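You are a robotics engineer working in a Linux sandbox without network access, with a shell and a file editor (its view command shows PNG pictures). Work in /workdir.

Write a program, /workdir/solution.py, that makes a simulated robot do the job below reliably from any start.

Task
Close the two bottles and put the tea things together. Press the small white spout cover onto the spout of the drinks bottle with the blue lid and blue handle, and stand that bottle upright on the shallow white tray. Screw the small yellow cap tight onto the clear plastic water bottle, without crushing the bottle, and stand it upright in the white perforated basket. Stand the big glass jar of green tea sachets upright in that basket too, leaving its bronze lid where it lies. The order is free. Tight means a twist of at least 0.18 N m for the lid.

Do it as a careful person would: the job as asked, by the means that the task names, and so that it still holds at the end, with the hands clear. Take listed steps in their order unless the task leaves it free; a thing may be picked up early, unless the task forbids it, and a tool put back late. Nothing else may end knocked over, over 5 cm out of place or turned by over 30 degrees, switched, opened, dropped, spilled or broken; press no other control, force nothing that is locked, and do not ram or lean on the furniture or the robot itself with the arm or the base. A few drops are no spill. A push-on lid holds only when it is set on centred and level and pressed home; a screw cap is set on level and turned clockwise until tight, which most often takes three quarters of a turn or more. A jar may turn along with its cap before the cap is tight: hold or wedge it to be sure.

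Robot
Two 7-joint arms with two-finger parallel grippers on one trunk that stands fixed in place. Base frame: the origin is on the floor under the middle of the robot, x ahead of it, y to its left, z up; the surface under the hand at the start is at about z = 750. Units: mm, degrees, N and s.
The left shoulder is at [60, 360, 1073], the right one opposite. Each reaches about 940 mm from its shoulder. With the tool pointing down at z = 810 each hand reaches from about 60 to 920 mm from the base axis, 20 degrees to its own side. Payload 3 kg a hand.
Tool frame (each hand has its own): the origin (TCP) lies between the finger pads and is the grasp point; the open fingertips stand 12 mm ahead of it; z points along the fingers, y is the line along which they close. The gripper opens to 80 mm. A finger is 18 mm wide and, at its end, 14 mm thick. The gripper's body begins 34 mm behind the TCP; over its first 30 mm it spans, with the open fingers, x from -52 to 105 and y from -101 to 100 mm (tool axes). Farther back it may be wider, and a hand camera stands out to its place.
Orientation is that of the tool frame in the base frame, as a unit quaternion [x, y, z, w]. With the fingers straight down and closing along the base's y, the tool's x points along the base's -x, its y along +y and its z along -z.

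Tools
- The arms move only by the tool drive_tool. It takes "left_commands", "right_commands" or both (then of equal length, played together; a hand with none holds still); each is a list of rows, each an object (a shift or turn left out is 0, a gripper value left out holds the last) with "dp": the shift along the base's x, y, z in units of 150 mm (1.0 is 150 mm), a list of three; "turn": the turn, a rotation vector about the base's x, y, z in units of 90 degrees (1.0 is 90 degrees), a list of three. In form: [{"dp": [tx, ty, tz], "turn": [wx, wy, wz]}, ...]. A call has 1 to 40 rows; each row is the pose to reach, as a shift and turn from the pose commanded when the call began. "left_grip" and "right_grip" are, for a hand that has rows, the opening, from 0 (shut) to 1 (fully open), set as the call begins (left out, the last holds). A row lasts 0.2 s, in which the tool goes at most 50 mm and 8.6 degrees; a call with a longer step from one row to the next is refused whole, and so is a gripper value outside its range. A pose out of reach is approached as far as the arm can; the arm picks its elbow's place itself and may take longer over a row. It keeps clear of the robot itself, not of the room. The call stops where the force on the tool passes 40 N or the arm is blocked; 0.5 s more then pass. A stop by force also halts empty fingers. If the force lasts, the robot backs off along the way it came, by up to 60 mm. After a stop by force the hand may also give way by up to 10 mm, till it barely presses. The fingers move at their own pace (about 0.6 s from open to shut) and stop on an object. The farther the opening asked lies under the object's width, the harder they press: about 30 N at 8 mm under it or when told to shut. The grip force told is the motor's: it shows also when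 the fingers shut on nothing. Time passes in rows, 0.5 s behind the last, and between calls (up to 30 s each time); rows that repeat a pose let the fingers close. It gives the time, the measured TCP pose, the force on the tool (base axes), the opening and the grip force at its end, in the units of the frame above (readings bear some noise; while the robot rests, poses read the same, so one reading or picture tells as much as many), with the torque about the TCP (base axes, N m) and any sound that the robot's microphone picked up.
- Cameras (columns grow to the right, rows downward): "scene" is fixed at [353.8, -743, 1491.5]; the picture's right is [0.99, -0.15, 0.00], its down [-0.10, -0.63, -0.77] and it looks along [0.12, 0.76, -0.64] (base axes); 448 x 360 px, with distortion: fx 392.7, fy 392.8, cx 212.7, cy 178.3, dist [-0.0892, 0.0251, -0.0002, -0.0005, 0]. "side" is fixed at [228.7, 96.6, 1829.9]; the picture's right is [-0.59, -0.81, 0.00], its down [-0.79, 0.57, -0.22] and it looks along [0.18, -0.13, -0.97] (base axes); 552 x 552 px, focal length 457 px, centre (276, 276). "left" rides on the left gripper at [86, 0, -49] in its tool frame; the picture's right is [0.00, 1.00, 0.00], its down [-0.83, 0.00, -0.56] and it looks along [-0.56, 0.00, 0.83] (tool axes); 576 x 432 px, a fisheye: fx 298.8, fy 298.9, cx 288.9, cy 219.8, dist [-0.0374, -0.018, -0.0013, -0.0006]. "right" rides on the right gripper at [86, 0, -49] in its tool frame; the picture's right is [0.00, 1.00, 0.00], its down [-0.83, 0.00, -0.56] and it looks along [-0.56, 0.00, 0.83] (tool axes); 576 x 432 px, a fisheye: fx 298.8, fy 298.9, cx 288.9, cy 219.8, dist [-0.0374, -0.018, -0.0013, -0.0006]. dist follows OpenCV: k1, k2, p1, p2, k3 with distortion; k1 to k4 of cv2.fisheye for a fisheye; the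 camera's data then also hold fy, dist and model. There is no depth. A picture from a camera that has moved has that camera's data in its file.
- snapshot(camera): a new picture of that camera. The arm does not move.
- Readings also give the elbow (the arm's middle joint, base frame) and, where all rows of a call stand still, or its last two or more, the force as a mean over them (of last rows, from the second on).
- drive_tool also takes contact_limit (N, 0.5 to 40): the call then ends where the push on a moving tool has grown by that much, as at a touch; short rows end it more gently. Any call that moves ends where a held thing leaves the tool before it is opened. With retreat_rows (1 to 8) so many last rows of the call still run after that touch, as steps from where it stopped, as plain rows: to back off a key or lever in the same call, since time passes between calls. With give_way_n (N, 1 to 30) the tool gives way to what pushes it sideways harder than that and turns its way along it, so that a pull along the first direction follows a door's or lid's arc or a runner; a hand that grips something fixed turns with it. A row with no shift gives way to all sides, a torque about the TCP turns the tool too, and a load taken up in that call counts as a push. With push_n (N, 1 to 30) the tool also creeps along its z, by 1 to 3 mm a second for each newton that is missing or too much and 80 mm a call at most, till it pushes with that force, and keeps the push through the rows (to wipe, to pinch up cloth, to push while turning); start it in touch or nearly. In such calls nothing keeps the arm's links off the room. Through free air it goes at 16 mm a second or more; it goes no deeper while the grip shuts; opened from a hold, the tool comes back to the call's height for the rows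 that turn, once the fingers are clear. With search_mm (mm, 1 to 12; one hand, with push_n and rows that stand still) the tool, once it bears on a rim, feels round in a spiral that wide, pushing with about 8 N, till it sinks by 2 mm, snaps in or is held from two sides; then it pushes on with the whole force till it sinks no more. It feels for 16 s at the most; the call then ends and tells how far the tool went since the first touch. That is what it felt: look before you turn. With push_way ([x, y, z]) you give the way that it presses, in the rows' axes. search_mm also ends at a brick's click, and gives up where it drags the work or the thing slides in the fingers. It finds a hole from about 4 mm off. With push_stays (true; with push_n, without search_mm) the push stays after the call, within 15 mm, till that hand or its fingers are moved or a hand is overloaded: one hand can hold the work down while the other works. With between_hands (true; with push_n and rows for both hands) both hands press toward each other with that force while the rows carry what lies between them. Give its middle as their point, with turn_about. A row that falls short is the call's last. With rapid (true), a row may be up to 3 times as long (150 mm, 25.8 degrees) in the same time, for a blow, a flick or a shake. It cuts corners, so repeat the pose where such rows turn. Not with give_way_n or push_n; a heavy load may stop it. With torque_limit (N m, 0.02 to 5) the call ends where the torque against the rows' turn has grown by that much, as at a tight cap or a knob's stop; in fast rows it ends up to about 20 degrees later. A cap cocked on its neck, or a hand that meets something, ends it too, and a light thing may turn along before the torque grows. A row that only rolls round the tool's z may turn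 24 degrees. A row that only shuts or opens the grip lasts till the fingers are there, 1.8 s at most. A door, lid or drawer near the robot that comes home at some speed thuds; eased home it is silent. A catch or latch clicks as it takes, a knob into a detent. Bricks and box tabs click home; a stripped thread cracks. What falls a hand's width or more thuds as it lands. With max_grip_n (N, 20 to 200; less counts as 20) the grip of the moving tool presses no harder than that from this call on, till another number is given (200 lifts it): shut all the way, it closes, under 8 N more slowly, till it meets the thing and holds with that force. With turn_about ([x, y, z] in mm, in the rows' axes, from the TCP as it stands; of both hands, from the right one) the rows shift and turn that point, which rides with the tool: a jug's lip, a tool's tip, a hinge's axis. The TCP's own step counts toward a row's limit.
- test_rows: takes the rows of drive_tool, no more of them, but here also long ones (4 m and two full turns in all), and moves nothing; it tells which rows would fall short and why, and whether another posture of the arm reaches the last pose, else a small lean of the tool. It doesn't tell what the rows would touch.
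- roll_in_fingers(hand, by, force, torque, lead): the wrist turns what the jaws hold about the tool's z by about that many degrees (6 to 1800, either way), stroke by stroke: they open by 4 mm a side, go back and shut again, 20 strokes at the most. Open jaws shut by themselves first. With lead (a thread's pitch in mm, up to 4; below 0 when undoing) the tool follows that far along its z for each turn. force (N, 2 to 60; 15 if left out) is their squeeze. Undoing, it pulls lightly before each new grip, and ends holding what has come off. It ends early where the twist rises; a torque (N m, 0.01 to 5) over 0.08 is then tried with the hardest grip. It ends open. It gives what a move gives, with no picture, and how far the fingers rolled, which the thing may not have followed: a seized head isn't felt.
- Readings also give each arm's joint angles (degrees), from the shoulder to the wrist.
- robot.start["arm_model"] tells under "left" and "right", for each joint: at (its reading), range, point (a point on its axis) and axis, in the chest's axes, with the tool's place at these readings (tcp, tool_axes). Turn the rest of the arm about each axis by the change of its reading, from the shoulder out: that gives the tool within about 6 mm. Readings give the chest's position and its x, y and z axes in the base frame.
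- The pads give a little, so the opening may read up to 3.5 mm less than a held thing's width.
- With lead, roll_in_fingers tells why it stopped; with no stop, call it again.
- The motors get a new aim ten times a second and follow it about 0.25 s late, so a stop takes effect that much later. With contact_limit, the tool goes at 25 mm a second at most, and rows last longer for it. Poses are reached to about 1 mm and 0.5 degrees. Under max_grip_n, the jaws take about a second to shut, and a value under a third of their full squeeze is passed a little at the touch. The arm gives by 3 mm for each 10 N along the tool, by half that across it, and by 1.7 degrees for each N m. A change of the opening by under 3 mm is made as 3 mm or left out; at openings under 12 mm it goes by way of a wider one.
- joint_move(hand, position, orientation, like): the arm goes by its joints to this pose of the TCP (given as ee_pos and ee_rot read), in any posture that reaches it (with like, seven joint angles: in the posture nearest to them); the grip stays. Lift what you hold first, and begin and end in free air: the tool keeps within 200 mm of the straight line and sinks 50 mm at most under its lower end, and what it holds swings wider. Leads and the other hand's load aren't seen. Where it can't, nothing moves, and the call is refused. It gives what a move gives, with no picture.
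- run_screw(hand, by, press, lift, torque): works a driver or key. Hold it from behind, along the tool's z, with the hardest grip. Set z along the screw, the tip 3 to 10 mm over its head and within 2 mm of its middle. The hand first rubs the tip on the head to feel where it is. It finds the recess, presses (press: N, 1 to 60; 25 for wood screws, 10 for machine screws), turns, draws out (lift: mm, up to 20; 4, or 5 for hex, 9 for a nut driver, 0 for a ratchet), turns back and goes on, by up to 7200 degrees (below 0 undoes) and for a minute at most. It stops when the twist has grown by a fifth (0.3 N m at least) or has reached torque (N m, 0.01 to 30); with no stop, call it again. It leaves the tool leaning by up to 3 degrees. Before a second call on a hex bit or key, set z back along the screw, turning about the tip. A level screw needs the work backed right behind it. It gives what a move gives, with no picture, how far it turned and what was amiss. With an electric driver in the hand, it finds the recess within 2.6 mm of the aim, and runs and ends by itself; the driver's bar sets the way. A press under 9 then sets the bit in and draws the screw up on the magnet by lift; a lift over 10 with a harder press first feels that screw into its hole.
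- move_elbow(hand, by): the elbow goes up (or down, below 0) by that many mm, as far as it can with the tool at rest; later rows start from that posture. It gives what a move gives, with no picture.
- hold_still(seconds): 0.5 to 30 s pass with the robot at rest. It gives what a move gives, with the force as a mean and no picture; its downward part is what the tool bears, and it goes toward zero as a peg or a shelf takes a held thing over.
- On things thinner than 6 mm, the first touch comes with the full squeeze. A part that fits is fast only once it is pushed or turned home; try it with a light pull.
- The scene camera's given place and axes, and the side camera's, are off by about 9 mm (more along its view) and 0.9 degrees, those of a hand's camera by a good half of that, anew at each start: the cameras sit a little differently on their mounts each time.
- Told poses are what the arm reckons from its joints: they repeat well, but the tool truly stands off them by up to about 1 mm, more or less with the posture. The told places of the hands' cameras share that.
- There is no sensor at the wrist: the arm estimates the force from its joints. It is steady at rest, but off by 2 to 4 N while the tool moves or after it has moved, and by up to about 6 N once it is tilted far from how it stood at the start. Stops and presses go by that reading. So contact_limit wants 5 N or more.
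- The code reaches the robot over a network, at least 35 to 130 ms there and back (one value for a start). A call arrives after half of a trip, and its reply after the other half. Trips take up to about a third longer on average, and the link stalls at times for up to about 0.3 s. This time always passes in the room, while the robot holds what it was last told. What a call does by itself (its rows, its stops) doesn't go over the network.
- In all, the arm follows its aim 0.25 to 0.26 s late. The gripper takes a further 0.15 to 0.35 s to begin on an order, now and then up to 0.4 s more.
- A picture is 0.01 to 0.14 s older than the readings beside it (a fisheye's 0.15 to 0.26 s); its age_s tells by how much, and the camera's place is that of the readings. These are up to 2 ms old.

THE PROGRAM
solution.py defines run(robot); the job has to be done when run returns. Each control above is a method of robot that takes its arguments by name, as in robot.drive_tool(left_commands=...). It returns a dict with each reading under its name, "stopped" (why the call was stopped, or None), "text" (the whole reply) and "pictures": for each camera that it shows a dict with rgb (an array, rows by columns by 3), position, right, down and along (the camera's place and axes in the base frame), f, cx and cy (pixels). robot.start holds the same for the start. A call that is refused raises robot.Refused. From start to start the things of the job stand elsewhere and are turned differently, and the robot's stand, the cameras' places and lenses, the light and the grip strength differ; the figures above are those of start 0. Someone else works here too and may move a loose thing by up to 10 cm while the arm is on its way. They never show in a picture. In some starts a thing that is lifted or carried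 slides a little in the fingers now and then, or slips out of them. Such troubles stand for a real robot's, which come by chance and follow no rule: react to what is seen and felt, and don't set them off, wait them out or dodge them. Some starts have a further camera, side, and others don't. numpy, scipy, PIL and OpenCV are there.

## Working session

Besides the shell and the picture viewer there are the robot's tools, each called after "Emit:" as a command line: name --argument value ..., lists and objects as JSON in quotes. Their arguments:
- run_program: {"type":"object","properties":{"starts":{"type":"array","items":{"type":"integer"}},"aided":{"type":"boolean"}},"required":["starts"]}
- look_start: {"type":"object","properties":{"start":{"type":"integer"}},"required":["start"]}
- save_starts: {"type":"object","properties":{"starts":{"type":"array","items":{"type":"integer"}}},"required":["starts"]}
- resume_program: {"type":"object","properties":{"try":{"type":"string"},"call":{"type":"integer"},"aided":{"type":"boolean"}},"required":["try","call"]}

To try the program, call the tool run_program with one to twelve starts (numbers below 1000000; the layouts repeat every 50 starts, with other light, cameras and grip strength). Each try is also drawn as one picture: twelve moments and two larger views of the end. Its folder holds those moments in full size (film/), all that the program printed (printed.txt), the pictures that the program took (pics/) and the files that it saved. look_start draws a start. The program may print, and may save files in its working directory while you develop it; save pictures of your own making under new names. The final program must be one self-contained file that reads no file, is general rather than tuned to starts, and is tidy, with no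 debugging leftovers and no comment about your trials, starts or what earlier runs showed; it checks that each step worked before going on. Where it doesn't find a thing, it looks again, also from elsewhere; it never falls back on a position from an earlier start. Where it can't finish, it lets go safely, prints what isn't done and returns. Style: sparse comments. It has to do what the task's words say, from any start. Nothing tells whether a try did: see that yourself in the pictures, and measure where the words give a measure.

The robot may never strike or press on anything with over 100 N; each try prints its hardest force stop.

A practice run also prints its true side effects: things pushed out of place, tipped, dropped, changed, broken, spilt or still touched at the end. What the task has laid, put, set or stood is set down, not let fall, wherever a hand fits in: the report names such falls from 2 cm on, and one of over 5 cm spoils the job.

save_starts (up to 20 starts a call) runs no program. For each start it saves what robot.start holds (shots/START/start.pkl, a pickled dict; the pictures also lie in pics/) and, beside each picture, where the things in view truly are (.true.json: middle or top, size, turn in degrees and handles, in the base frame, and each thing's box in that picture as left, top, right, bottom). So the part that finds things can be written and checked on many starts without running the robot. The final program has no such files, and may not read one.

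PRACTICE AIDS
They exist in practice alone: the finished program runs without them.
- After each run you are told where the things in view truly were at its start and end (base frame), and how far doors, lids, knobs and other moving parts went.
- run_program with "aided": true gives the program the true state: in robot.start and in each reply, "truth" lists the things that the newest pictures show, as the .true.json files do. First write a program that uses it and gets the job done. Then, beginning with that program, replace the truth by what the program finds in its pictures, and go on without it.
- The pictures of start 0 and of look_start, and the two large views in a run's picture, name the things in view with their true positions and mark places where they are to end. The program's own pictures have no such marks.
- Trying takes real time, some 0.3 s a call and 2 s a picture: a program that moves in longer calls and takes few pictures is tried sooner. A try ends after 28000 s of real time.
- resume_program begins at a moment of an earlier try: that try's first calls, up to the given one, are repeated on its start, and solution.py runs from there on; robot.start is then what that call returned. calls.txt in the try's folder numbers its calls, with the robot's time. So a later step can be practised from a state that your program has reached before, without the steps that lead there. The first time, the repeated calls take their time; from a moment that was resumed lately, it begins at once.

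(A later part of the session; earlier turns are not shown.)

```bash
cd /workdir; mkdir -p dev view; cat > dev/summ.py <<'E'
import json,glob,pickle,sys,os
import numpy as np
for s in sorted(int(x) for x in os.listdir('shots')):
    d=pickle.load(open(f'shots/{s}/start.pkl','rb'))
    T={}
    for f in glob.glob(f'shots/{s}/pics/*.true.json'):
        for t in json.load(open(f))['things']:
            T[t['name']]=t
    def g(n):
        t=T.get(n)
        if not t: return n+':--'
        return f"{n.split()[-1][:4]}:{[int(x) for x in t.get('centre',t.get('top'))]}/{int(t.get('yaw',0))}"
    print(s,[k[:2] for k in d if k in('scene','side','left','right')],'L',d['left_ee_pos'],'R',d['right_ee_pos'],d['chest position'])
    print('    ',' '.join(g(n) for n in ['blue bottle lid','water bottle','big glass jar','shallow white tray','white plastic basket','game controller','big parcel']))
    if s==0: names=set(T)
    ex=set(T)-names
    if ex: print('     extra',[ (n,T[n].get('centre'),T[n].get('size')) for n in ex])
E
python3 dev/summ.py; python3 -c "
import cv2,scipy,numpy,PIL;print(cv2.__version__,scipy.__version__,numpy.__version__,PIL.__version__)"; python3 -c "import torch"; python3 -c "import sklearn"; python3 -c "import matplotlib"; python3 -c "import numba"; which gcc g++ cc
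```

```text
0 [] L [515.1, 222.7, 1198.1] R [563.5, -263.2, 1129.7] [0.1, -0.1, 1072.9]
     lid:[664, -179, 920]/-168 bott:[823, -7, 856]/-68 jar:[705, -38, 850]/-90 tray:[326, 175, 761]/6 bask:[425, -151, 790]/-76 cont:[589, -374, 773]/-88 parc:[749, -595, 1015]/-93
1 [] L [565.3, 258.7, 1182.1] R [505.9, -136.1, 1157.6] [-0.1, -0.0, 1072.9]
     lid:[601, -55, 920]/-76 bott:[889, 114, 856]/24 jar:[755, -38, 850]/-90 tray:[470, 287, 761]/2 bask:[387, -120, 790]/84 game controller:-- big parcel:--
     extra [('tall carton near short flap', [734.0, 569.0, 1276.0], None), ('tall open carton', [848.0, 553.0, 1091.0], [220.0, 335.0, 376.0]), ('tall carton inner long flap', [826.0, 391.0, 1288.0], None), ('biscuit tub', [867.0, 389.0, 966.0], [82.0, 82.0, 126.0])]
2 [] L [568.0, 174.1, 1144.0] R [473.1, -288.8, 1124.2] [-0.1, -0.1, 1072.9]
     lid:[659, -200, 920]/-73 bott:[840, -15, 856]/6 jar:[705, -39, 850]/-90 tray:[319, 288, 761]/-55 bask:[388, -141, 790]/172 cont:[589, -374, 773]/-88 big parcel:--
     extra [('lid', [580.0, 150.0, 756.0], [32.0, 32.0, 13.0]), ('tall carton inner long flap', [776.0, 391.0, 1288.0], None), ('biscuit tub', [817.0, 389.0, 966.0], [82.0, 82.0, 126.0])]
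3 [] L [463.9, 267.0, 1135.9] R [511.3, -133.3, 1139.4] [0.0, 0.1, 1073.0]
     lid:[727, -169, 920]/-116 bott:[772, 224, 856]/104 jar:[755, 11, 850]/-90 tray:[400, 336, 761]/128 bask:[488, -119, 790]/5 game controller:-- big parcel:--
     extra [('tall carton inner long flap', [826.0, 441.0, 1288.0], None), ('lid', [630.0, 200.0, 756.0], [32.0, 32.0, 13.0]), ('white spout cover', [590.0, 90.0, 765.0], [23.0, 23.0, 31.0])]
4 [] L [672.1, 155.8, 1098.6] R [610.2, -296.8, 1141.8] [-0.1, 0.0, 1073.0]
     lid:[744, -274, 920]/-171 bott:[903, 141, 856]/-146 jar:[805, -89, 850]/-90 tray:[532, 232, 761]/-98 white plastic basket:-- game controller:-- big parcel:--
     extra [('white spout cover', [640.0, -10.0, 765.0], [23.0, 23.0, 31.0]), ('pink phone', [739.0, 251.0, 755.0], [77.0, 160.0, 10.0]), ('tall carton inner long flap', [876.0, 341.0, 1288.0], None), ('pink pen cap', [1015.0, 278.0, 1012.0], [13.0, 13.0, 42.0]), ('lid', [680.0, 100.0, 756.0], [32.0, 32.0, 13.0]), ('biscuit tub', [917.0, 339.0, 966.0], [82.0, 82.0, 126.0])]
5 [] L [496.2, 187.8, 1136.1] R [562.9, -180.3, 1176.4] [0.0, -0.1, 1073.1]
     lid:[621, -210, 920]/146 bott:[777, 292, 856]/-155 jar:[655, 11, 850]/-90 tray:[330, 293, 761]/-90 white plastic basket:-- game controller:-- big parcel:--
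     extra [('tall carton inner long flap', [726.0, 441.0, 1288.0], None), ('lid', [530.0, 200.0, 756.0], [32.0, 32.0, 13.0]), ('white spout cover', [490.0, 90.0, 765.0], [23.0, 23.0, 31.0])]
6 [] L [554.6, 89.4, 1149.8] R [463.4, -299.6, 1160.2] [0.2, -0.0, 1072.9]
     lid:[672, -280, 920]/21 bott:[750, 45, 856]/161 jar:[805, -88, 850]/-90 tray:[570, 253, 761]/-94 bask:[466, -420, 790]/-79 game controller:-- big parcel:--
     extra [('tall carton inner long flap', [876.0, 341.0, 1288.0], None), ('lid', [680.0, 100.0, 756.0], [32.0, 32.0, 13.0]), ('white spout cover', [640.0, -10.0, 765.0], [23.0, 23.0, 31.0])]
7 [] L [592.7, 227.9, 1195.5] R [488.9, -315.6, 1182.0] [-0.0, 0.1, 1073.0]
     lid:[651, -180, 920]/10 bott:[864, 82, 856]/99 jar:[755, -38, 850]/-90 tray:[378, 292, 761]/65 bask:[388, -394, 790]/-85 game controller:-- big parcel:--
     extra [('biscuit tub', [867.0, 389.0, 966.0], [82.0, 82.0, 126.0]), ('tall carton inner long flap', [826.0, 391.0, 1288.0], None), ('pink pen cap', [965.0, 328.0, 1012.0], [13.0, 13.0, 42.0]), ('tall carton near short flap', [734.0, 569.0, 1276.0], None), ('red pen cap', [948.0, 385.0, 999.0], [14.0, 13.0, 42.0])]
8 [] L [610.1, 270.5, 1132.1] R [610.0, -235.1, 1160.5] [-0.0, -0.2, 1072.9]
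     lid:[758, -171, 920]/-10 bott:[795, 169, 856]/-138 jar:[805, -38, 850]/-90 tray:[462, 331, 761]/-30 bask:[544, -173, 790]/-175 game controller:-- big parcel:--
     extra [('biscuit tub', [917.0, 389.0, 966.0], [82.0, 82.0, 126.0]), ('tall carton near short flap', [784.0, 569.0, 1276.0], None), ('pink phone', [739.0, 301.0, 755.0], [77.0, 160.0, 10.0]), ('tall carton inner long flap', [876.0, 391.0, 1288.0], None), ('lid', [680.0, 150.0, 756.0], [32.0, 32.0, 13.0]), ('tall open carton', [898.0, 553.0, 1091.0], [220.0, 335.0, 376.0])]
9 [] L [514.0, 96.1, 1182.9] R [590.4, -311.0, 1172.5] [0.0, 0.0, 1073.1]
     lid:[781, -305, 920]/134 bott:[925, 87, 856]/-98 jar:[805, -89, 850]/-90 tray:[506, 52, 761]/-100 bask:[560, -250, 790]/-90 cont:[689, -424, 773]/-88 big parcel:--
     extra [('tall carton inner long flap', [876.0, 341.0, 1288.0], None), ('white spout cover', [640.0, -10.0, 765.0], [23.0, 23.0, 31.0])]
10 [] L [504.7, 212.2, 1123.6] R [630.8, -293.7, 1141.8] [-0.0, -0.1, 1073.0]
     lid:[736, -249, 920]/45 bott:[942, 230, 856]/-71 jar:[805, -38, 850]/-90 tray:[466, 161, 761]/-84 bask:[441, -198, 790]/-83 cont:[689, -374, 773]/-88 parc:[849, -595, 1015]/-93
     extra [('lid', [680.0, 150.0, 756.0], [32.0, 32.0, 13.0]), ('white spout cover', [640.0, 40.0, 765.0], [23.0, 23.0, 31.0])]
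11 [] L [613.2, 237.5, 1138.6] R [601.3, -339.4, 1170.8] [0.0, 0.0, 1072.9]
     lid:[703, -183, 920]/-123 bott:[813, 153, 856]/-93 jar:[705, -38, 850]/-90 tray:[460, 141, 761]/7 white plastic basket:-- game controller:-- parc:[749, -595, 1015]/-93
     extra [('black marker cap', [922.0, 380.0, 1003.0], [19.0, 18.0, 42.0]), ('black marker', [908.0, 363.0, 963.0], [15.0, 15.0, 122.0]), ('red pen', [888.0, 366.0, 961.0], [10.0, 10.0, 120.0]), ('clear pen holder', [897.0, 359.0, 947.0], [64.0, 62.0, 88.0]), ('pink pen cap', [915.0, 328.0, 1012.0], [13.0, 13.0, 42.0]), ('biscuit tub', [817.0, 389.0, 966.0], [82.0, 82.0, 126.0]), ('red pen cap', [898.0, 385.0, 999.0], [14.0, 13.0, 42.0])]
12 [] L [643.5, 263.6, 1169.4] R [508.4, -215.4, 1147.4] [0.0, -0.1, 1073.0]
     lid:[757, -194, 920]/124 bott:[931, 290, 856]/-98 jar:[805, 11, 850]/-90 tray:[533, 404, 761]/-41 bask:[439, -221, 790]/-79 game controller:-- big parcel:--
     extra [('tall carton near short flap', [784.0, 618.0, 1276.0], None), ('tall carton inner long flap', [876.0, 441.0, 1288.0], None), ('pink pen cap', [1015.0, 378.0, 1012.0], [13.0, 13.0, 42.0]), ('lid', [680.0, 200.0, 756.0], [32.0, 32.0, 13.0]), ('biscuit tub', [917.0, 439.0, 966.0], [82.0, 82.0, 126.0]), ('red pen cap', [998.0, 435.0, 999.0], [14.0, 13.0, 42.0])]
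13 [] L [613.9, 288.4, 1144.9] R [561.4, -280.1, 1095.6] [0.0, -0.0, 1073.0]
     lid:[787, -165, 920]/-121 bott:[820, 232, 856]/144 jar:[855, 12, 850]/-90 tray:[512, 145, 761]/-137 bask:[542, -82, 790]/-176 cont:[739, -324, 773]/-88 big parcel:--
     extra [('white spout cover', [690.0, 90.0, 765.0], [23.0, 23.0, 31.0]), ('pink phone', [789.0, 351.0, 755.0], [77.0, 160.0, 10.0]), ('lid', [730.0, 200.0, 756.0], [32.0, 32.0, 13.0]), ('biscuit tub', [967.0, 439.0, 966.0], [82.0, 82.0, 126.0]), ('big white box', [791.0, -535.0, 827.0], [280.0, 215.0, 155.0])]
14 [] L [522.2, 149.8, 1114.9] R [589.3, -317.1, 1202.8] [0.0, 0.0, 1073.1]
     lid:[788, -215, 920]/-62 bott:[907, 158, 856]/22 jar:[855, -38, 850]/-90 tray:[549, 251, 761]/-89 bask:[481, -339, 790]/-93 game controller:-- big parcel:--
     extra [('lid', [730.0, 150.0, 756.0], [32.0, 32.0, 13.0]), ('white spout cover', [690.0, 40.0, 765.0], [23.0, 23.0, 31.0]), ('controller power button', [768.0, -371.0, 796.0], None)]
15 [] L [523.8, 295.7, 1107.9] R [479.9, -226.3, 1128.9] [0.0, 0.0, 1073.0]
     lid:[719, -30, 920]/174 bott:[887, 160, 856]/103 jar:[855, 11, 850]/-90 tray:[507, 318, 761]/-82 bask:[521, -249, 790]/-84 game controller:-- big parcel:--
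     extra [('lid', [730.0, 200.0, 756.0], [32.0, 32.0, 13.0]), ('pink phone', [789.0, 351.0, 755.0], [77.0, 160.0, 10.0]), ('white spout cover', [690.0, 90.0, 765.0], [23.0, 23.0, 31.0])]
16 [] L [577.8, 176.5, 1150.1] R [587.2, -280.5, 1189.7] [-0.1, -0.1, 1073.0]
     lid:[740, -280, 920]/157 bott:[807, 30, 856]/-154 jar:[755, -88, 850]/-90 tray:[418, 217, 761]/-50 white plastic basket:-- game controller:-- big parcel:--
     extra [('tall carton near short flap', [734.0, 519.0, 1276.0], None), ('white spout cover', [590.0, -10.0, 765.0], [23.0, 23.0, 31.0]), ('pink phone', [689.0, 251.0, 755.0], [77.0, 160.0, 10.0]), ('tall carton inner long flap', [826.0, 341.0, 1288.0], None), ('pink pen cap', [965.0, 278.0, 1012.0], [13.0, 13.0, 42.0]), ('lid', [630.0, 100.0, 756.0], [32.0, 32.0, 13.0]), ('biscuit tub', [867.0, 339.0, 966.0], [82.0, 82.0, 126.0])]
17 [] L [520.8, 273.0, 1175.4] R [504.5, -209.9, 1186.0] [-0.1, 0.0, 1073.1]
     lid:[783, -215, 920]/21 bott:[966, 300, 856]/-59 jar:[855, 11, 850]/-90 tray:[488, 304, 761]/59 bask:[610, -150, 790]/-90 game controller:-- big parcel:--
18 [] L [545.9, 135.7, 1141.5] R [598.4, -328.9, 1159.6] [0.2, 0.1, 1072.9]
     lid:[652, -184, 920]/-38 bott:[866, -65, 856]/4 jar:[705, -39, 850]/-90 tray:[357, 145, 761]/69 white plastic basket:-- game controller:-- parc:[749, -595, 1015]/-93
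     extra [('tall carton inner long flap', [776.0, 391.0, 1288.0], None), ('lid', [580.0, 150.0, 756.0], [32.0, 32.0, 13.0]), ('white spout cover', [540.0, 40.0, 765.0], [23.0, 23.0, 31.0])]
19 [] L [456.9, 163.3, 1194.8] R [539.1, -239.5, 1132.2] [-0.0, 0.1, 1073.3]
     lid:[633, -270, 920]/-110 bott:[779, 160, 856]/64 jar:[655, -89, 850]/-90 tray:[392, 119, 761]/-59 white plastic basket:-- game controller:-- big parcel:--
     extra [('tall carton inner long flap', [726.0, 341.0, 1288.0], None)]
20 [] L [584.0, 141.4, 1167.9] R [540.8, -337.7, 1123.6] [0.0, -0.1, 1072.8]
     lid:[687, -263, 920]/-17 bott:[829, 36, 856]/-118 jar:[755, -89, 850]/-90 tray:[486, 181, 761]/-140 bask:[405, -237, 790]/83 cont:[639, -424, 773]/-88 parc:[799, -645, 1015]/-93
     extra [('biscuit tub', [867.0, 339.0, 966.0], [82.0, 82.0, 126.0]), ('lid', [630.0, 100.0, 756.0], [32.0, 32.0, 13.0]), ('tall carton inner long flap', [826.0, 341.0, 1288.0], None), ('tall carton near short flap', [734.0, 518.0, 1276.0], None)]
21 [] L [608.8, 203.9, 1170.5] R [482.1, -314.7, 1158.1] [-0.1, 0.1, 1073.1]
     lid:[701, -227, 920]/56 bott:[873, 110, 856]/92 jar:[805, -39, 850]/-90 tray:[443, 70, 761]/-116 bask:[467, -229, 790]/77 game controller:-- big parcel:--
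     extra [('white spout cover', [640.0, 40.0, 765.0], [23.0, 23.0, 31.0]), ('pink phone', [739.0, 301.0, 755.0], [77.0, 160.0, 10.0]), ('tall carton inner long flap', [876.0, 391.0, 1288.0], None), ('lid', [680.0, 150.0, 756.0], [32.0, 32.0, 13.0]), ('biscuit tub', [917.0, 389.0, 966.0], [82.0, 82.0, 126.0])]
22 [] L [659.1, 222.8, 1108.3] R [567.5, -185.1, 1120.1] [-0.1, 0.1, 1072.9]
     lid:[664, -237, 920]/60 bott:[806, 238, 856]/1 jar:[705, -39, 850]/-90 tray:[415, 281, 761]/12 white plastic basket:-- game controller:-- big parcel:--
     extra [('black marker cap', [922.0, 380.0, 1003.0], [19.0, 18.0, 42.0]), ('black marker', [908.0, 363.0, 963.0], [15.0, 15.0, 122.0]), ('red pen', [888.0, 365.0, 961.0], [10.0, 10.0, 120.0]), ('clear pen holder', [897.0, 359.0, 947.0], [64.0, 62.0, 88.0]), ('tall carton inner long flap', [776.0, 391.0, 1288.0], None), ('pink pen cap', [915.0, 328.0, 1012.0], [13.0, 13.0, 42.0]), ('pink pen', [917.0, 341.0, 967.0], [10.0, 10.0, 124.0]), ('biscuit tub', [817.0, 389.0, 966.0], [82.0, 82.0, 126.0]), ('red pen cap', [898.0, 385.0, 999.0], [14.0, 13.0, 42.0])]
23 [] L [656.4, 217.8, 1189.9] R [519.5, -321.0, 1171.9] [0.2, 0.2, 1073.1]
     lid:[718, -245, 920]/-90 bott:[823, 135, 856]/167 jar:[805, -89, 850]/-90 tray:[549, 235, 761]/97 bask:[462, -370, 790]/-87 game controller:-- big parcel:--
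     extra [('biscuit tub', [917.0, 339.0, 966.0], [82.0, 82.0, 126.0]), ('tall carton near short flap', [784.0, 518.0, 1276.0], None), ('red pen', [988.0, 315.0, 961.0], [10.0, 10.0, 120.0]), ('tall carton inner long flap', [876.0, 341.0, 1288.0], None), ('pink pen cap', [1015.0, 278.0, 1012.0], [13.0, 13.0, 42.0]), ('tall open carton', [898.0, 502.0, 1091.0], [220.0, 335.0, 376.0]), ('red pen cap', [998.0, 335.0, 999.0], [14.0, 13.0, 42.0])]
24 [] L [552.9, 280.5, 1172.2] R [644.8, -186.0, 1119.5] [0.2, -0.1, 1072.8]
     lid:[617, -157, 920]/-110 bott:[746, 230, 856]/169 jar:[655, 11, 850]/-90 tray:[294, 149, 761]/-19 white plastic basket:-- game controller:-- big parcel:--
     extra [('controller power button', [568.0, -321.0, 796.0], None), ('controller menu button', [579.0, -309.0, 796.0], None), ('biscuit tub', [767.0, 439.0, 966.0], [82.0, 82.0, 126.0])]
25 [] L [546.5, 251.8, 1150.6] R [655.3, -225.1, 1101.6] [0.0, 0.1, 1073.0]
     lid:[760, -187, 920]/-55 bott:[800, 195, 856]/69 jar:[805, -38, 850]/-90 tray:[533, 234, 761]/-12 bask:[458, -155, 790]/-81 cont:[689, -374, 773]/-88 big parcel:--
26 [] L [491.7, 148.1, 1156.1] R [464.7, -280.4, 1159.7] [0.1, -0.0, 1072.9]
     lid:[625, -256, 920]/5 bott:[776, 179, 856]/167 jar:[655, -89, 850]/-90 tray:[378, 234, 761]/50 bask:[388, -195, 790]/171 game controller:-- big parcel:--
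     extra [('tall carton inner long flap', [726.0, 341.0, 1288.0], None), ('lid', [530.0, 100.0, 756.0], [32.0, 32.0, 13.0]), ('white spout cover', [490.0, -10.0, 765.0], [23.0, 23.0, 31.0]), ('biscuit tub', [767.0, 339.0, 966.0], [82.0, 82.0, 126.0])]
27 [] L [538.7, 171.3, 1192.9] R [623.0, -287.6, 1132.5] [-0.1, 0.1, 1072.9]
     lid:[746, -271, 920]/82 bott:[733, 201, 856]/69 jar:[755, -39, 850]/-90 tray:[437, 241, 761]/-54 bask:[422, -219, 790]/105 cont:[639, -374, 773]/-88 parc:[799, -595, 1015]/-93
28 [] L [541.3, 115.9, 1139.0] R [602.7, -342.3, 1113.4] [-0.1, -0.0, 1073.0]
     lid:[702, -166, 920]/-75 bott:[696, -41, 856]/-145 jar:[855, -38, 850]/-90 tray:[525, 26, 761]/62 bask:[506, -353, 790]/-77 cont:[739, -374, 773]/-88 parc:[899, -595, 1015]/-93
     extra [('big white box', [791.0, -585.0, 827.0], [280.0, 215.0, 155.0]), ('lid', [730.0, 150.0, 756.0], [32.0, 32.0, 13.0]), ('white spout cover', [690.0, 40.0, 765.0], [23.0, 23.0, 31.0])]
29 [] L [521.2, 209.6, 1184.6] R [499.7, -181.0, 1116.0] [0.1, 0.1, 1073.0]
     lid:[538, -142, 920]/-23 bott:[731, 170, 856]/131 jar:[655, 11, 850]/-90 tray:[335, 142, 761]/48 bask:[307, -141, 790]/-113 cont:[539, -324, 773]/-88 big parcel:--
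4.12.0 1.16.1 2.3.5 12.3.0Traceback (most recent call last):
  File "<string>", line 1, in <module>
    import torch
ModuleNotFoundError: No module named 'torch'
Traceback (most recent call last):
  File "<string>", line 1, in <module>
    import sklearn
ModuleNotFoundError: No module named 'sklearn'
Traceback (most recent call last):
  File "<string>", line 1, in <module>
    import matplotlib
ModuleNotFoundError: No module named 'matplotlib'
Traceback (most recent call last):
  File "<string>", line 1, in <module>
    import numba
ModuleNotFoundError: No module named 'numba'
which: no gcc in (/usr/local/sbin:/usr/local/bin:/usr/sbin:/usr/bin:/sbin:/bin)
which: no g++ in (/usr/local/sbin:/usr/local/bin:/usr/sbin:/usr/bin:/sbin:/bin)
which: no cc in (/usr/local/sbin:/usr/local/bin:/usr/sbin:/usr/bin:/sbin:/bin)
```

```bash
cd /workdir; cat > dev/mont.py <<'E'
import sys,cv2,numpy as np,os
def mont(files,out,cols=3,scale=1.0,labels=None):
    ims=[]
    for i,f in enumerate(files):
        im=cv2.imread(f) if isinstance(f,str) else f
        if im is None: im=np.zeros((100,100,3),np.uint8)
        im=cv2.resize(im,None,fx=scale,fy=scale,interpolation=cv2.INTER_CUBIC if scale>1 else cv2.INTER_AREA)
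        l=labels[i] if labels else (f[-28:] if isinstance(f,str) else '')
        cv2.putText(im,l,(3,14),0,0.45,(0,255,255),1)
        ims.append(im)
    h=max(i.shape[0] for i in ims);w=max(i.shape[1] for i in ims)
    rows=(len(ims)+cols-1)//cols
    M=np.zeros((rows*h,cols*w,3),np.uint8)
    for k,i in enumerate(ims):
        r,c=divmod(k,cols);M[r*h:r*h+i.shape[0],c*w:c*w+i.shape[1]]=i
    cv2.imwrite(out,M)
if __name__=='__main__':
    mont(sys.argv[4:],sys.argv[1],int(sys.argv[2]),float(sys.argv[3]))
E
python3 dev/mont.py view/a.png 2 1.6 shots/0/pics/000_{scene,side,left,right}.png; ls shots/*/pics/000_side.png | wc -l; python3 dev/mont.py view/b.png 4 1 shots/{1,2,3,4,5,6,7,8,9,10,11,12}/pics/000_scene.png
```

```text
30
```

View /workdir/view/a.png

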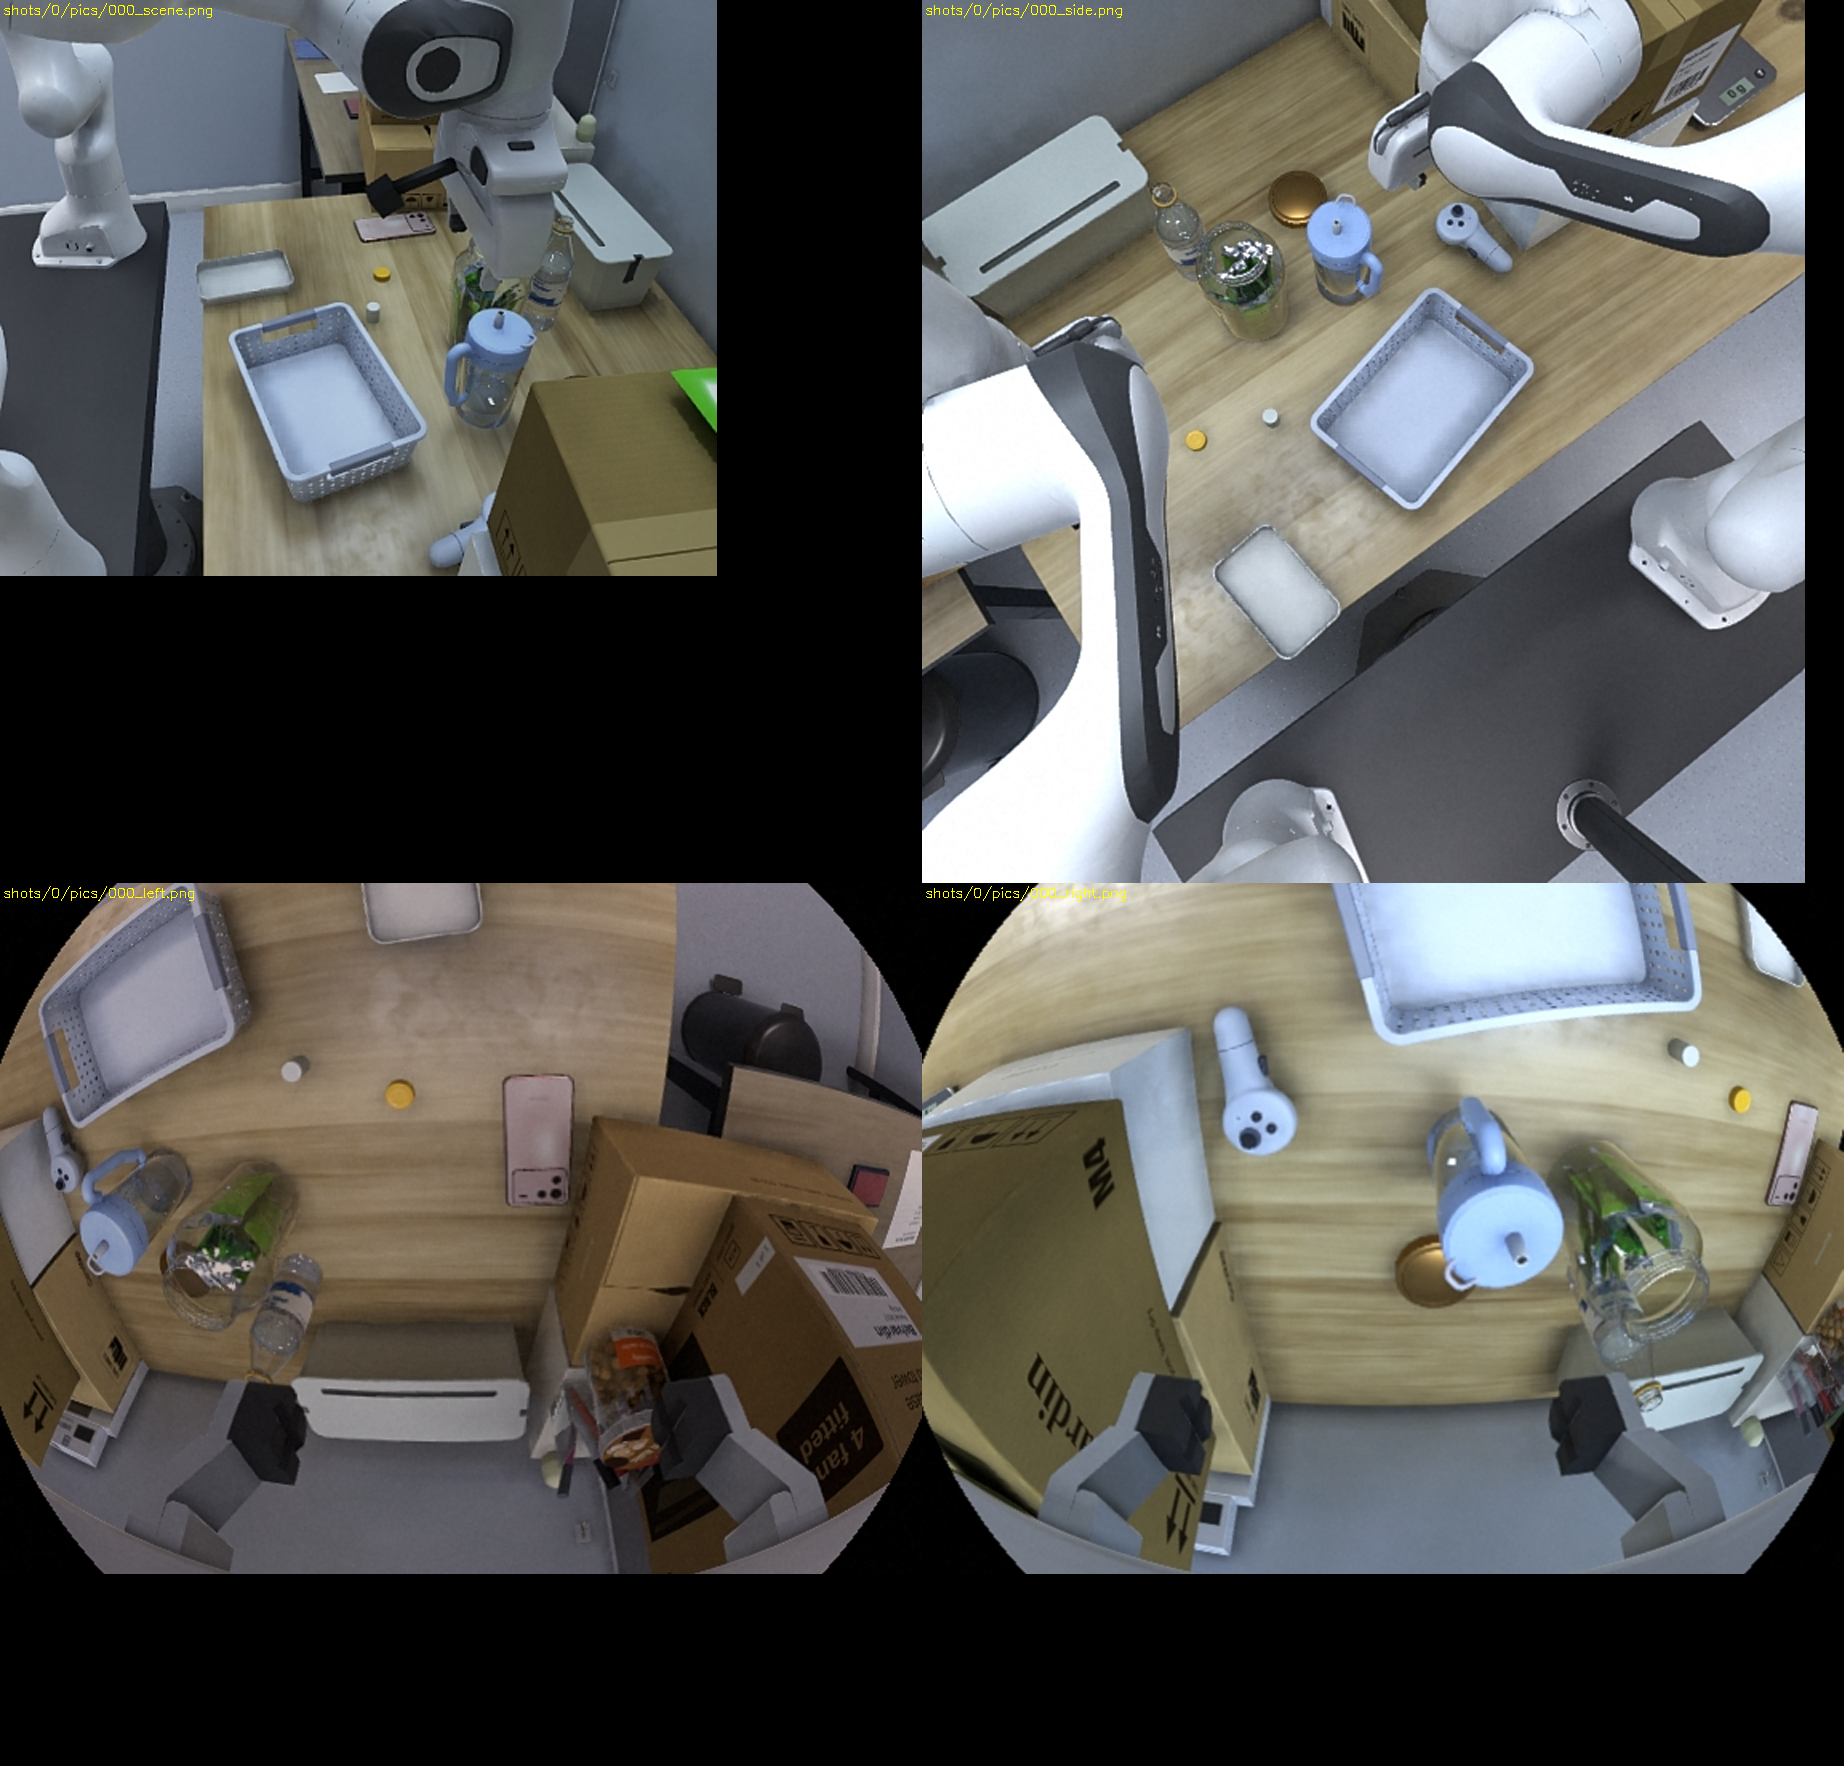

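View /workdir/view/b.png

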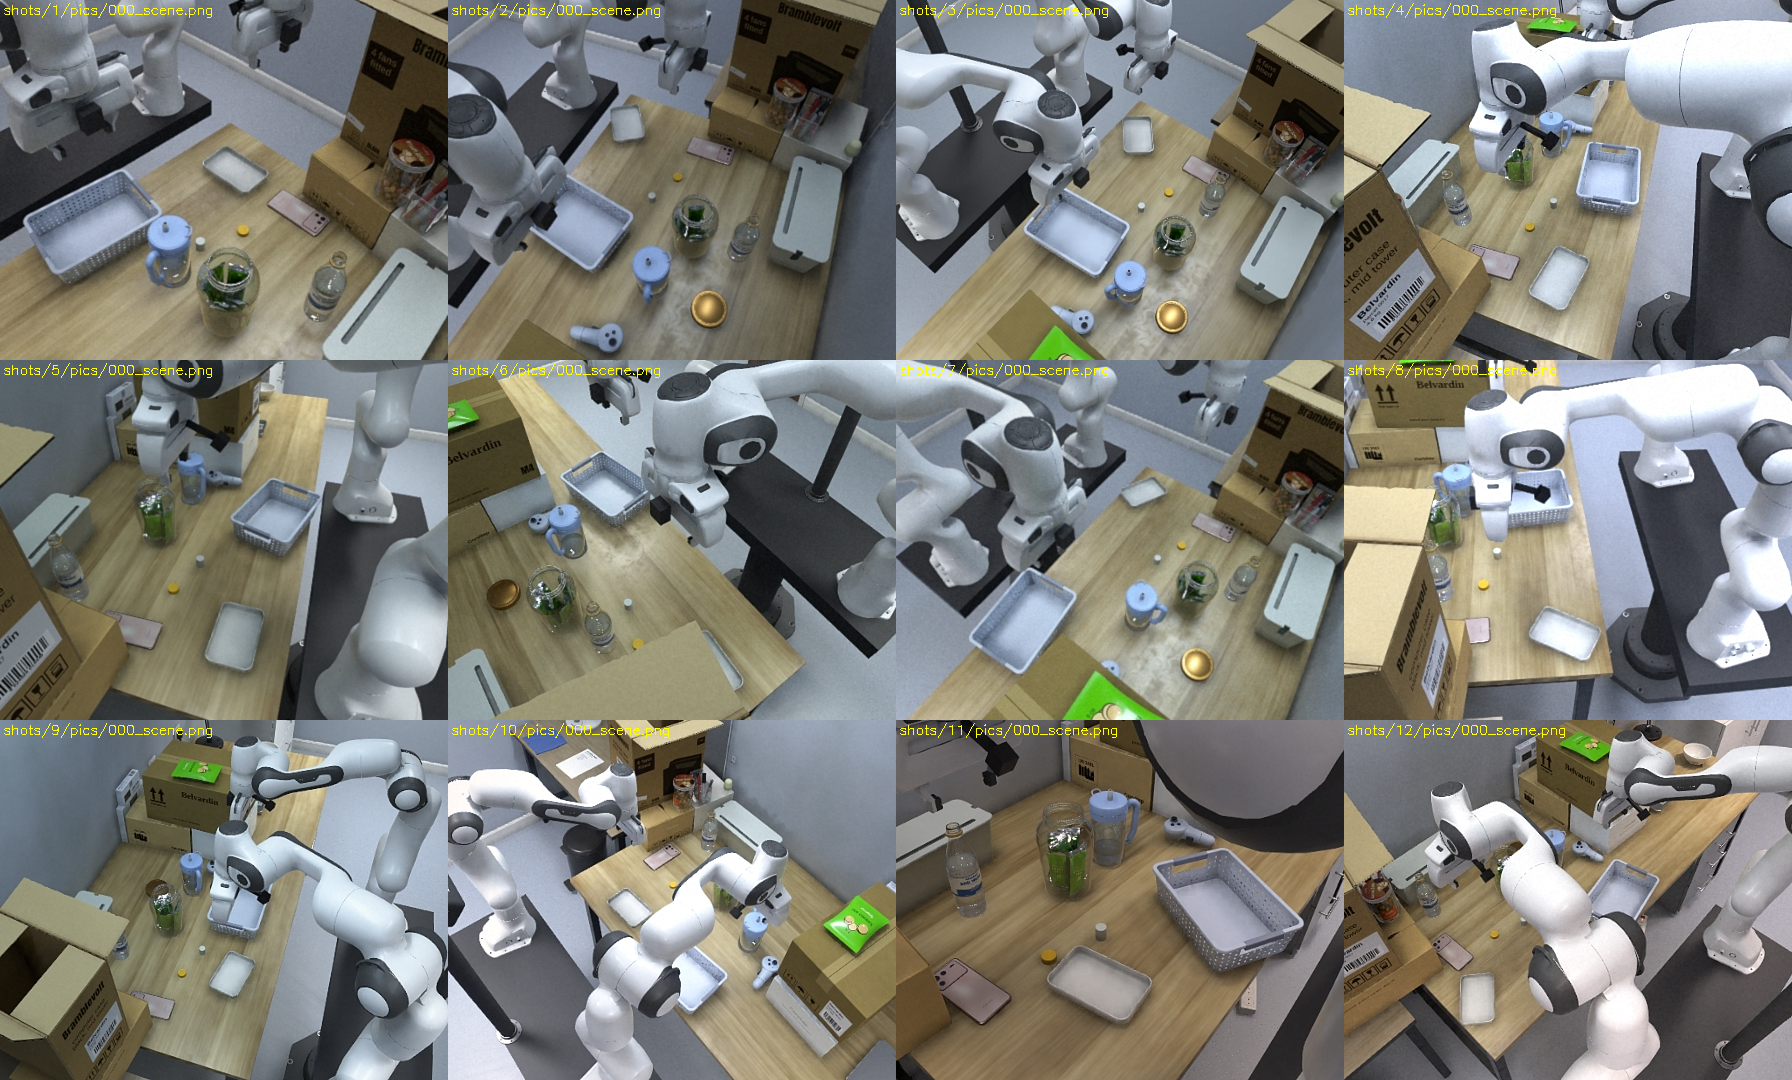

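```bash
cd /workdir; cat > dev/base.py <<'E'
import numpy as np, cv2, pickle, json
from scipy.spatial.transform import Rotation as Rot
np.set_printoptions(precision=1,suppress=True,linewidth=160)
DOWN=np.diag([-1.,1,-1])
def Rz(a): return Rot.from_euler('z',a,degrees=True).as_matrix()
def Ry(a): return Rot.from_euler('y',a,degrees=True).as_matrix()
def Rx(a): return Rot.from_euler('x',a,degrees=True).as_matrix()
def att(az=0,tilt=0,roll=0): return Rz(az)@Ry(-tilt)@DOWN@Rz(roll)
CAMP=np.array([86.,0,-49]); CAMA=np.array([-0.5625,0,0.8268])
class B:
    def __init__(s,robot):
        s.r=robot; s.last=robot.start; s.n=0; s.truth={}; s.upd(robot.start)
    def upd(s,r):
        if 'left_ee_pos' in r: s.last=r
        t=r.get('truth')
        if t:
            if isinstance(t,dict): t=t.get('things',t)
            for x in t: s.truth[x['name']]=x
        return r
    def pose(s,h):
        return np.array(s.last[h+'_ee_pos'],float),Rot.from_quat(s.last[h+'_ee_rot']).as_matrix()
    def rows(s,h,p,R,step=40,ang=8,hold=0):
        p0,R0=s.pose(h); p=np.array(p,float)
        if R is None: R=R0
        rv=Rot.from_matrix(R@R0.T).as_rotvec(degrees=True)
        n=int(max(1,np.ceil(np.linalg.norm(p-p0)/step),np.ceil(np.linalg.norm(rv)/ang)))
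        return [{'dp':list((p-p0)*min(k,n)/n/150),'turn':list(rv*min(k,n)/n/90)} for k in range(1,n+1+hold)]
    def move(s,h,p,R=None,grip=None,step=40,ang=8,hold=0,**kw):
        while True:
            rows=s.rows(h,p,R,step,ang,hold)
            a={h+'_commands':rows[:40]}
            if grip is not None: a[h+'_grip']=grip
            r=s.upd(s.r.drive_tool(**a,**kw))
            if len(rows)<=40 or r['stopped']: break
        e=np.linalg.norm(s.pose(h)[0]-p)
        if r['stopped'] or e>3: print('  move',h,np.array(p),'err',round(e,1),r['stopped'])
        return r
    def grip(s,h,g,n=1,**kw):
        return s.upd(s.r.drive_tool(**{h+'_commands':[{}]*n,h+'_grip':g},**kw))
    def st(s,h,tag=''):
        L=s.last
        print(tag,h,'t',L['t'],L[h+'_ee_pos'],'F',L[h+'_wrist_force'],'M',L[h+'_moment'],'gap',L[h+'_finger_gap'],'gf',L[h+'_grasp_force'],'q',L[h+'_joint angles'],L.get('stopped'))
    def snap(s,c,tag=''):
        r=s.upd(s.r.snapshot(camera=c))
        p=r['pictures'][c] if 'pictures' in r else r[c]
        d=dict(p); d['cam']=c
        if c in('left','right'): d['tcp'],d['R']=s.pose(c)
        d['truth']=r.get('truth')
        pickle.dump(d,open(f'v{s.n:03d}_{c}_{tag}.pkl','wb')); s.n+=1
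        return d
    def view(s,h,target,dist,az,tilt,tag='',roll=0):
        R=att(az,tilt,roll); c=np.array(target)-dist*(R@CAMA)
        s.move(h,c-R@CAMP,R,hold=1); return s.snap(h,tag)
E
cat > dev/e1.py <<'E'
def run(robot):
    b=B(robot)
    print(robot.start.keys()); print(type(robot.start.get('truth')))
    r=b.move('right',[500,-263,1130],att())
    print(r.keys()); print(r['text'])
    r=robot.snapshot(camera='right'); print(r.keys()); print(r['text'])
    b.view('right',[664,-179,930],200,0,0,'blue')
    b.view('right',[664,-179,930],170,60,0,'blue')
    b.view('right',[664,-179,930],170,60,-30,'blue')
    b.move('right',[560,-263,1100],att(30))
    b.view('right',[664,-179,880],260,50,30,'blue')
    b.st('right')
    b.move('right',[450,-300,1130],att(0))
    b.view('left',[705,-38,940],220,-40,0,'jar')
    b.view('left',[705,-38,940],200,-40,-30,'jar')
    b.view('left',[705,-38,880],280,-50,35,'jar')
    b.st('left')
    b.view('left',[823,-7,950],180,-30,10,'bot')
    b.view('left',[823,-7,900],240,-50,40,'bot')
    b.st('left')
    b.move('left',[600,150,1050],att(0))
    b.view('left',[580,150,756],150,0,0,'cap')
    b.view('left',[540,40,765],150,0,0,'cover')
    b.move('left',[540,100,1100],att(0))
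    print(robot.test_rows(left_commands=[{'dp':[3,0,0]}])['text'])
    print(robot.test_rows(left_commands=[{'dp':[1,0,0]}]))
E
cat dev/base.py dev/e1.py > solution.py
```

```text
(no output)
```

Emit:
run_program --starts '[0]' --aided true

```text
start 0: the program ran to its end; ended at 33 s after 30 calls; force stops 0; side effects: none; picture: runs/003_start0/film.png
truly, at the start (base frame, mm): blue bottle lid middle [664.0, -179.0, 920.0], turned -168.0 degrees; water bottle middle [823.0, -7.0, 856.0], turned -68.0 degrees; blue drinks bottle middle [645.0, -182.0, 831.0], turned -168.0 degrees; shallow white tray middle [326.0, 175.0, 761.0], turned 6.0 degrees; white basket top [425.0, -151.0, 753.0], turned -76.0 degrees; big glass jar middle [705.0, -38.0, 850.0], turned -90.0 degrees; green bag of rice crackers middle [746.0, -520.0, 1145.0], turned -88.0 degrees; controller thumb stick middle [638.0, -380.0, 802.0], turned to 0.0 degrees (shut 0.0, open 22.0); controller grip button middle [579.0, -368.0, 770.0], slid to -0.0 (shut 0.0, open 3.0); game controller middle [589.0, -374.0, 773.0], turned -88.0 degrees; biscuit tub lid middle [817.0, 389.0, 1025.0], turned -90.0 degrees; white plastic basket middle [425.0, -151.0, 790.0], turned -76.0 degrees; tea sachet middle [673.0, -43.0, 822.0], turned -79.0 degrees; tea sachet middle [716.0, -67.0, 818.0], turned 31.0 degrees; big parcel middle [749.0, -595.0, 1015.0], turned -93.0 degrees; tea sachet middle [701.0, -44.0, 821.0], turned 79.0 degrees
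truly, at the end (base frame, mm): blue bottle lid middle [664.0, -179.0, 920.0], turned -168.0 degrees; water bottle middle [823.0, -7.0, 856.0], turned -68.0 degrees; blue drinks bottle middle [645.0, -182.0, 831.0], turned -168.0 degrees; shallow white tray middle [326.0, 175.0, 761.0], turned 6.0 degrees; white basket top [425.0, -151.0, 753.0], turned -76.0 degrees; big glass jar middle [705.0, -38.0, 850.0], turned -90.0 degrees; tea sachet middle [662.0, -27.0, 819.0], turned 79.0 degrees; white spout cover middle [540.0, 40.0, 765.0], turned -90.0 degrees; tea sachet middle [698.0, -6.0, 818.0], turned -154.0 degrees; tea sachet middle [673.0, -43.0, 822.0], turned -79.0 degrees; lid middle [580.0, 150.0, 756.0], turned -90.0 degrees; tea sachet middle [701.0, -44.0, 821.0], turned 79.0 degrees; tea sachet middle [725.0, -35.0, 817.0], turned 34.0 degrees; tea sachet middle [728.0, -47.0, 819.0], turned 25.0 degrees; green bag of rice crackers middle [746.0, -520.0, 1145.0], turned -88.0 degrees; tea sachet middle [716.0, -67.0, 818.0], turned 31.0 degrees
truly, parts that move: controller thumb stick turns from 0 (shut) to 22 (open) degrees: 0 at the start, 0 to 0 on the way, 0 at the end; controller grip button slides from 0 (shut) to 3 (open) mm: -0 at the start, -0 to -0 on the way, -0 at the end; controller menu button slides from 0 (shut) to 1 (open) mm: -0 at the start, -0 to -0 on the way, -0 at the end; controller power button slides from 0 (shut) to 1 (open) mm: -0 at the start, -0 to -0 on the way, -0 at the end; tall carton inner long flap turns from 0 (shut) to 175 (open) degrees: 168.3 at the start, 168.3 to 168.3 on the way, 168.3 at the end
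ched; short by 207.0 mm and 0.0 degrees; no clear posture reaches the last pose from here)
{'stopped': None, 'text': 'every row is in reach', 'every row is in reach': '', 'truth': [{'name': 'blue bottle lid', 'centre': [664.0, -179.0, 920.0], 'size': [89.0, 91.0, 46.0], 'yaw': -168.0, 'tilt': 0, 'foot_top_z': [897.0, 943.0]}, {'name': 'water bottle', 'centre': [823.0, -7.0, 856.0], 'size': [64.0, 64.0, 213.0], 'yaw': -68.0, 'tilt': 0, 'foot_top_z': [750.0, 963.0]}, {'name': 'blue drinks bottle', 'centre': [645.0, -182.0, 831.0], 'size': [124.0, 82.0, 162.0], 'yaw': -168.0, 'tilt': 0, 'foot_top_z': [750.0, 912.0], 'handles': [[600.0, -192.0, 850.0]]}, {'name': 'shallow white tray', 'centre': [326.0, 175.0, 761.0], 'size': [170.0, 110.0, 22.0], 'yaw': 6.0, 'tilt': 0, 'foot_top_z': [750.0, 772.0]}, {'name': 'white basket', 'top': [425.0, -151.0, 753.0], 'size': [230.0, 144.0], 'yaw': -76.0}, {'name': 'big glass jar', 'centre': [705.0, -38.0, 850.0], 'size': [125.0, 125.0, 200.0], 'yaw': -90.0, 'tilt': 0, 'foot_top_z': [750.0, 950.0]}, {'name': 'tea sachet', 'centre': [662.0, -27.0, 819.0], 'size': [44.0, 128.0, 11.0], 'yaw': 79.0, 'tilt': 85, 'foot_top_z': [755.0, 883.0]}, {'name': 'white spout cover', 'centre': [540.0, 40.0, 765.0], 'size': [23.0, 23.0, 31.0], 'yaw': -90.0, 'tilt': 0, 'foot_top_z': [750.0, 781.0]}, {'name': 'tea sachet', 'centre': [698.0, -6.0, 818.0], 'size': [44.0, 128.0, 11.0], 'yaw': -154.0, 'tilt': 101, 'foot_top_z': [754.0, 882.0]}, {'name': 'tea sachet', 'centre': [673.0, -43.0, 822.0], 'size': [44.0, 128.0, 11.0], 'yaw': -79.0, 'tilt': 97, 'foot_top_z': [754.0, 890.0]}, {'name': 'lid', 'centre': [580.0, 150.0, 756.0], 'size': [32.0, 32.0, 13.0], 'yaw': -90.0, 'tilt': 0, 'foot_top_z': [750.0, 763.0]}, {'name': 'tea sachet', 'centre': [701.0, -44.0,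 821.0], 'size': [44.0, 128.0, 11.0], 'yaw': 79.0, 'tilt': 102, 'foot_top_z': [754.0, 889.0]}, {'name': 'tea sachet', 'centre': [725.0, -35.0, 817.0], 'size': [44.0, 128.0, 11.0], 'yaw': 34.0, 'tilt': 108, 'foot_top_z': [753.0, 882.0]}, {'name': 'tea sachet', 'centre': [728.0, -47.0, 819.0], 'size': [44.0, 128.0, 11.0], 'yaw': 25.0, 'tilt': 108, 'foot_top_z': [753.0, 884.0]}, {'name': 'green bag of rice crackers', 'centre': [746.0, -520.0, 1145.0], 'size': [125.0, 175.0, 40.0], 'yaw': -88.0, 'tilt': 0, 'foot_top_z': [1125.0, 1165.0]}, {'name': 'tea sachet', 'centre': [716.0, -67.0, 818.0], 'size': [44.0, 128.0, 11.0], 'yaw': 31.0, 'tilt': 106, 'foot_top_z': [753.0, 883.0]}], 'pictures': {}}
```

```bash
cd /workdir; ls runs/003_start0 runs/003_start0/pics; cut -c1-400 runs/003_start0/printed.txt | grep -v "^left_\|^right_"; head -5 runs/003_start0/calls.txt | cut -c1-200; python3 dev/mont.py view/a.png 3 1.1 runs/003_start0/pics/*.png
```

```text
runs/003_start0:
calls.txt
film
film.png
pics
printed.txt
solution.py
v000_right_blue.pkl
v001_right_blue.pkl
v002_right_blue.pkl
v003_right_blue.pkl
v004_left_jar.pkl
v005_left_jar.pkl
v006_left_jar.pkl
v007_left_bot.pkl
v008_left_bot.pkl
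v009_left_cap.pkl
v010_left_cover.pkl

runs/003_start0/pics:
000_left.json
000_left.png
000_right.json
000_right.png
000_scene.json
000_scene.png
000_side.json
000_side.png
002_right.json
002_right.png
004_right.json
004_right.png
007_right.json
007_right.png
009_right.json
009_right.png
013_right.json
013_right.png
017_left.json
017_left.png
019_left.json
019_left.png
021_left.json
021_left.png
024_left.json
024_left.png
026_left.json
026_left.png
030_left.json
030_left.png
032_left.json
032_left.png
dict_keys(['stopped', 'text', 't', 'left_ee_pos', 'left_ee_rot', 'left_wrist_force', 'left_moment', 'left_finger_gap', 'left_grasp_force', 'left_joint angles', 'left_elbow', 'right_ee_pos', 'right_ee_rot', 'right_wrist_force', 'right_moment', 'right_finger_gap', 'right_grasp_force', 'right_joint angles', 'right_elbow', 'chest position', 'chest axes', 'truth', 'pictures', 'arm_model'])
<class 'list'>
dict_keys(['stopped', 'text', 't', 'left_ee_pos', 'left_ee_rot', 'left_wrist_force', 'left_moment', 'left_finger_gap', 'left_grasp_force', 'left_joint angles', 'left_elbow', 'right_ee_pos', 'right_ee_rot', 'right_wrist_force', 'right_moment', 'right_finger_gap', 'right_grasp_force', 'right_joint angles', 'right_elbow', "right joints allow a turn about the tool's z of", 'chest position', 'chest axe
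t: 1.2
right joints allow a turn about the tool's z of: [110.0, -230.0]
chest position: [-0.1, -0.1, 1072.9]
chest axes: [[1.0, -0.0001, 0.0002], [0.0001, 1.0, 0.0], [-0.0002, 0.0, 1.0]]
dict_keys(['stopped', 'text', 'taken', 'truth', 'pictures'])
taken
 right t 11.4 [577.0, -283.4, 993.9] F [1.2, 0.3, 2.1] M [-0.2, 0.28, 0.0] gap 80.1 gf 0.0 q [10.7, -4.2, -3.6, 141.7, 46.6, 27.3, -82.4] None
  move left [ 732.   -60.6 1054. ] err 53.4 None
 left t 20.4 [599.7, 87.2, 988.1] F [-0.3, 0.9, 0.6] M [-0.17, 0.04, 0.12] gap 80.1 gf 0.0 q [-12.8, 10.2, 42.2, 132.6, 38.0, 9.4, -58.8] None
 left t 24.9 [737.2, 95.1, 983.5] F [-0.9, -0.1, 0.2] M [-0.11, 0.04, 0.16] gap 80.1 gf 0.1 q [-14.9, 31.8, 39.2, 109.7, 14.0, 11.0, -48.8] None
left hand would fall short: row 1 (row 1: the arm is stretched; short by 207.0 mm and 0.0 degrees; no clear posture reaches the last pose from here)
{'stopped': None, 'text': 'every row is in reach', 'every row is in reach': '', 'truth': [{'name': 'blue bottle lid', 'centre': [664.0, -179.0, 920.0], 'size': [89.0, 91.0, 46.0], 'yaw': -168.0, 'tilt': 0, 'foot_top_z': [897.0, 943.0]}, {'name': 'water bottle', 'centre': [823.0, -7.0, 856.0], 'size': [64.0, 64.0, 213.0], 'yaw': -68.0, 'tilt': 0, 'foot_top_z': [750.0, 963.0]}, {'name': 'blue drinks
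1 1.2 s drive_tool
2 1.3 s snapshot
3 3.3 s drive_tool
4 3.4 s snapshot
5 5.8 s drive_tool
```

```bash
cd /workdir; python3 dev/mont.py view/a.png 3 1.1 runs/003_start0/pics/0{04,07,09,13,17,21,24,26,32}*.png
```

```text
(no output)
```

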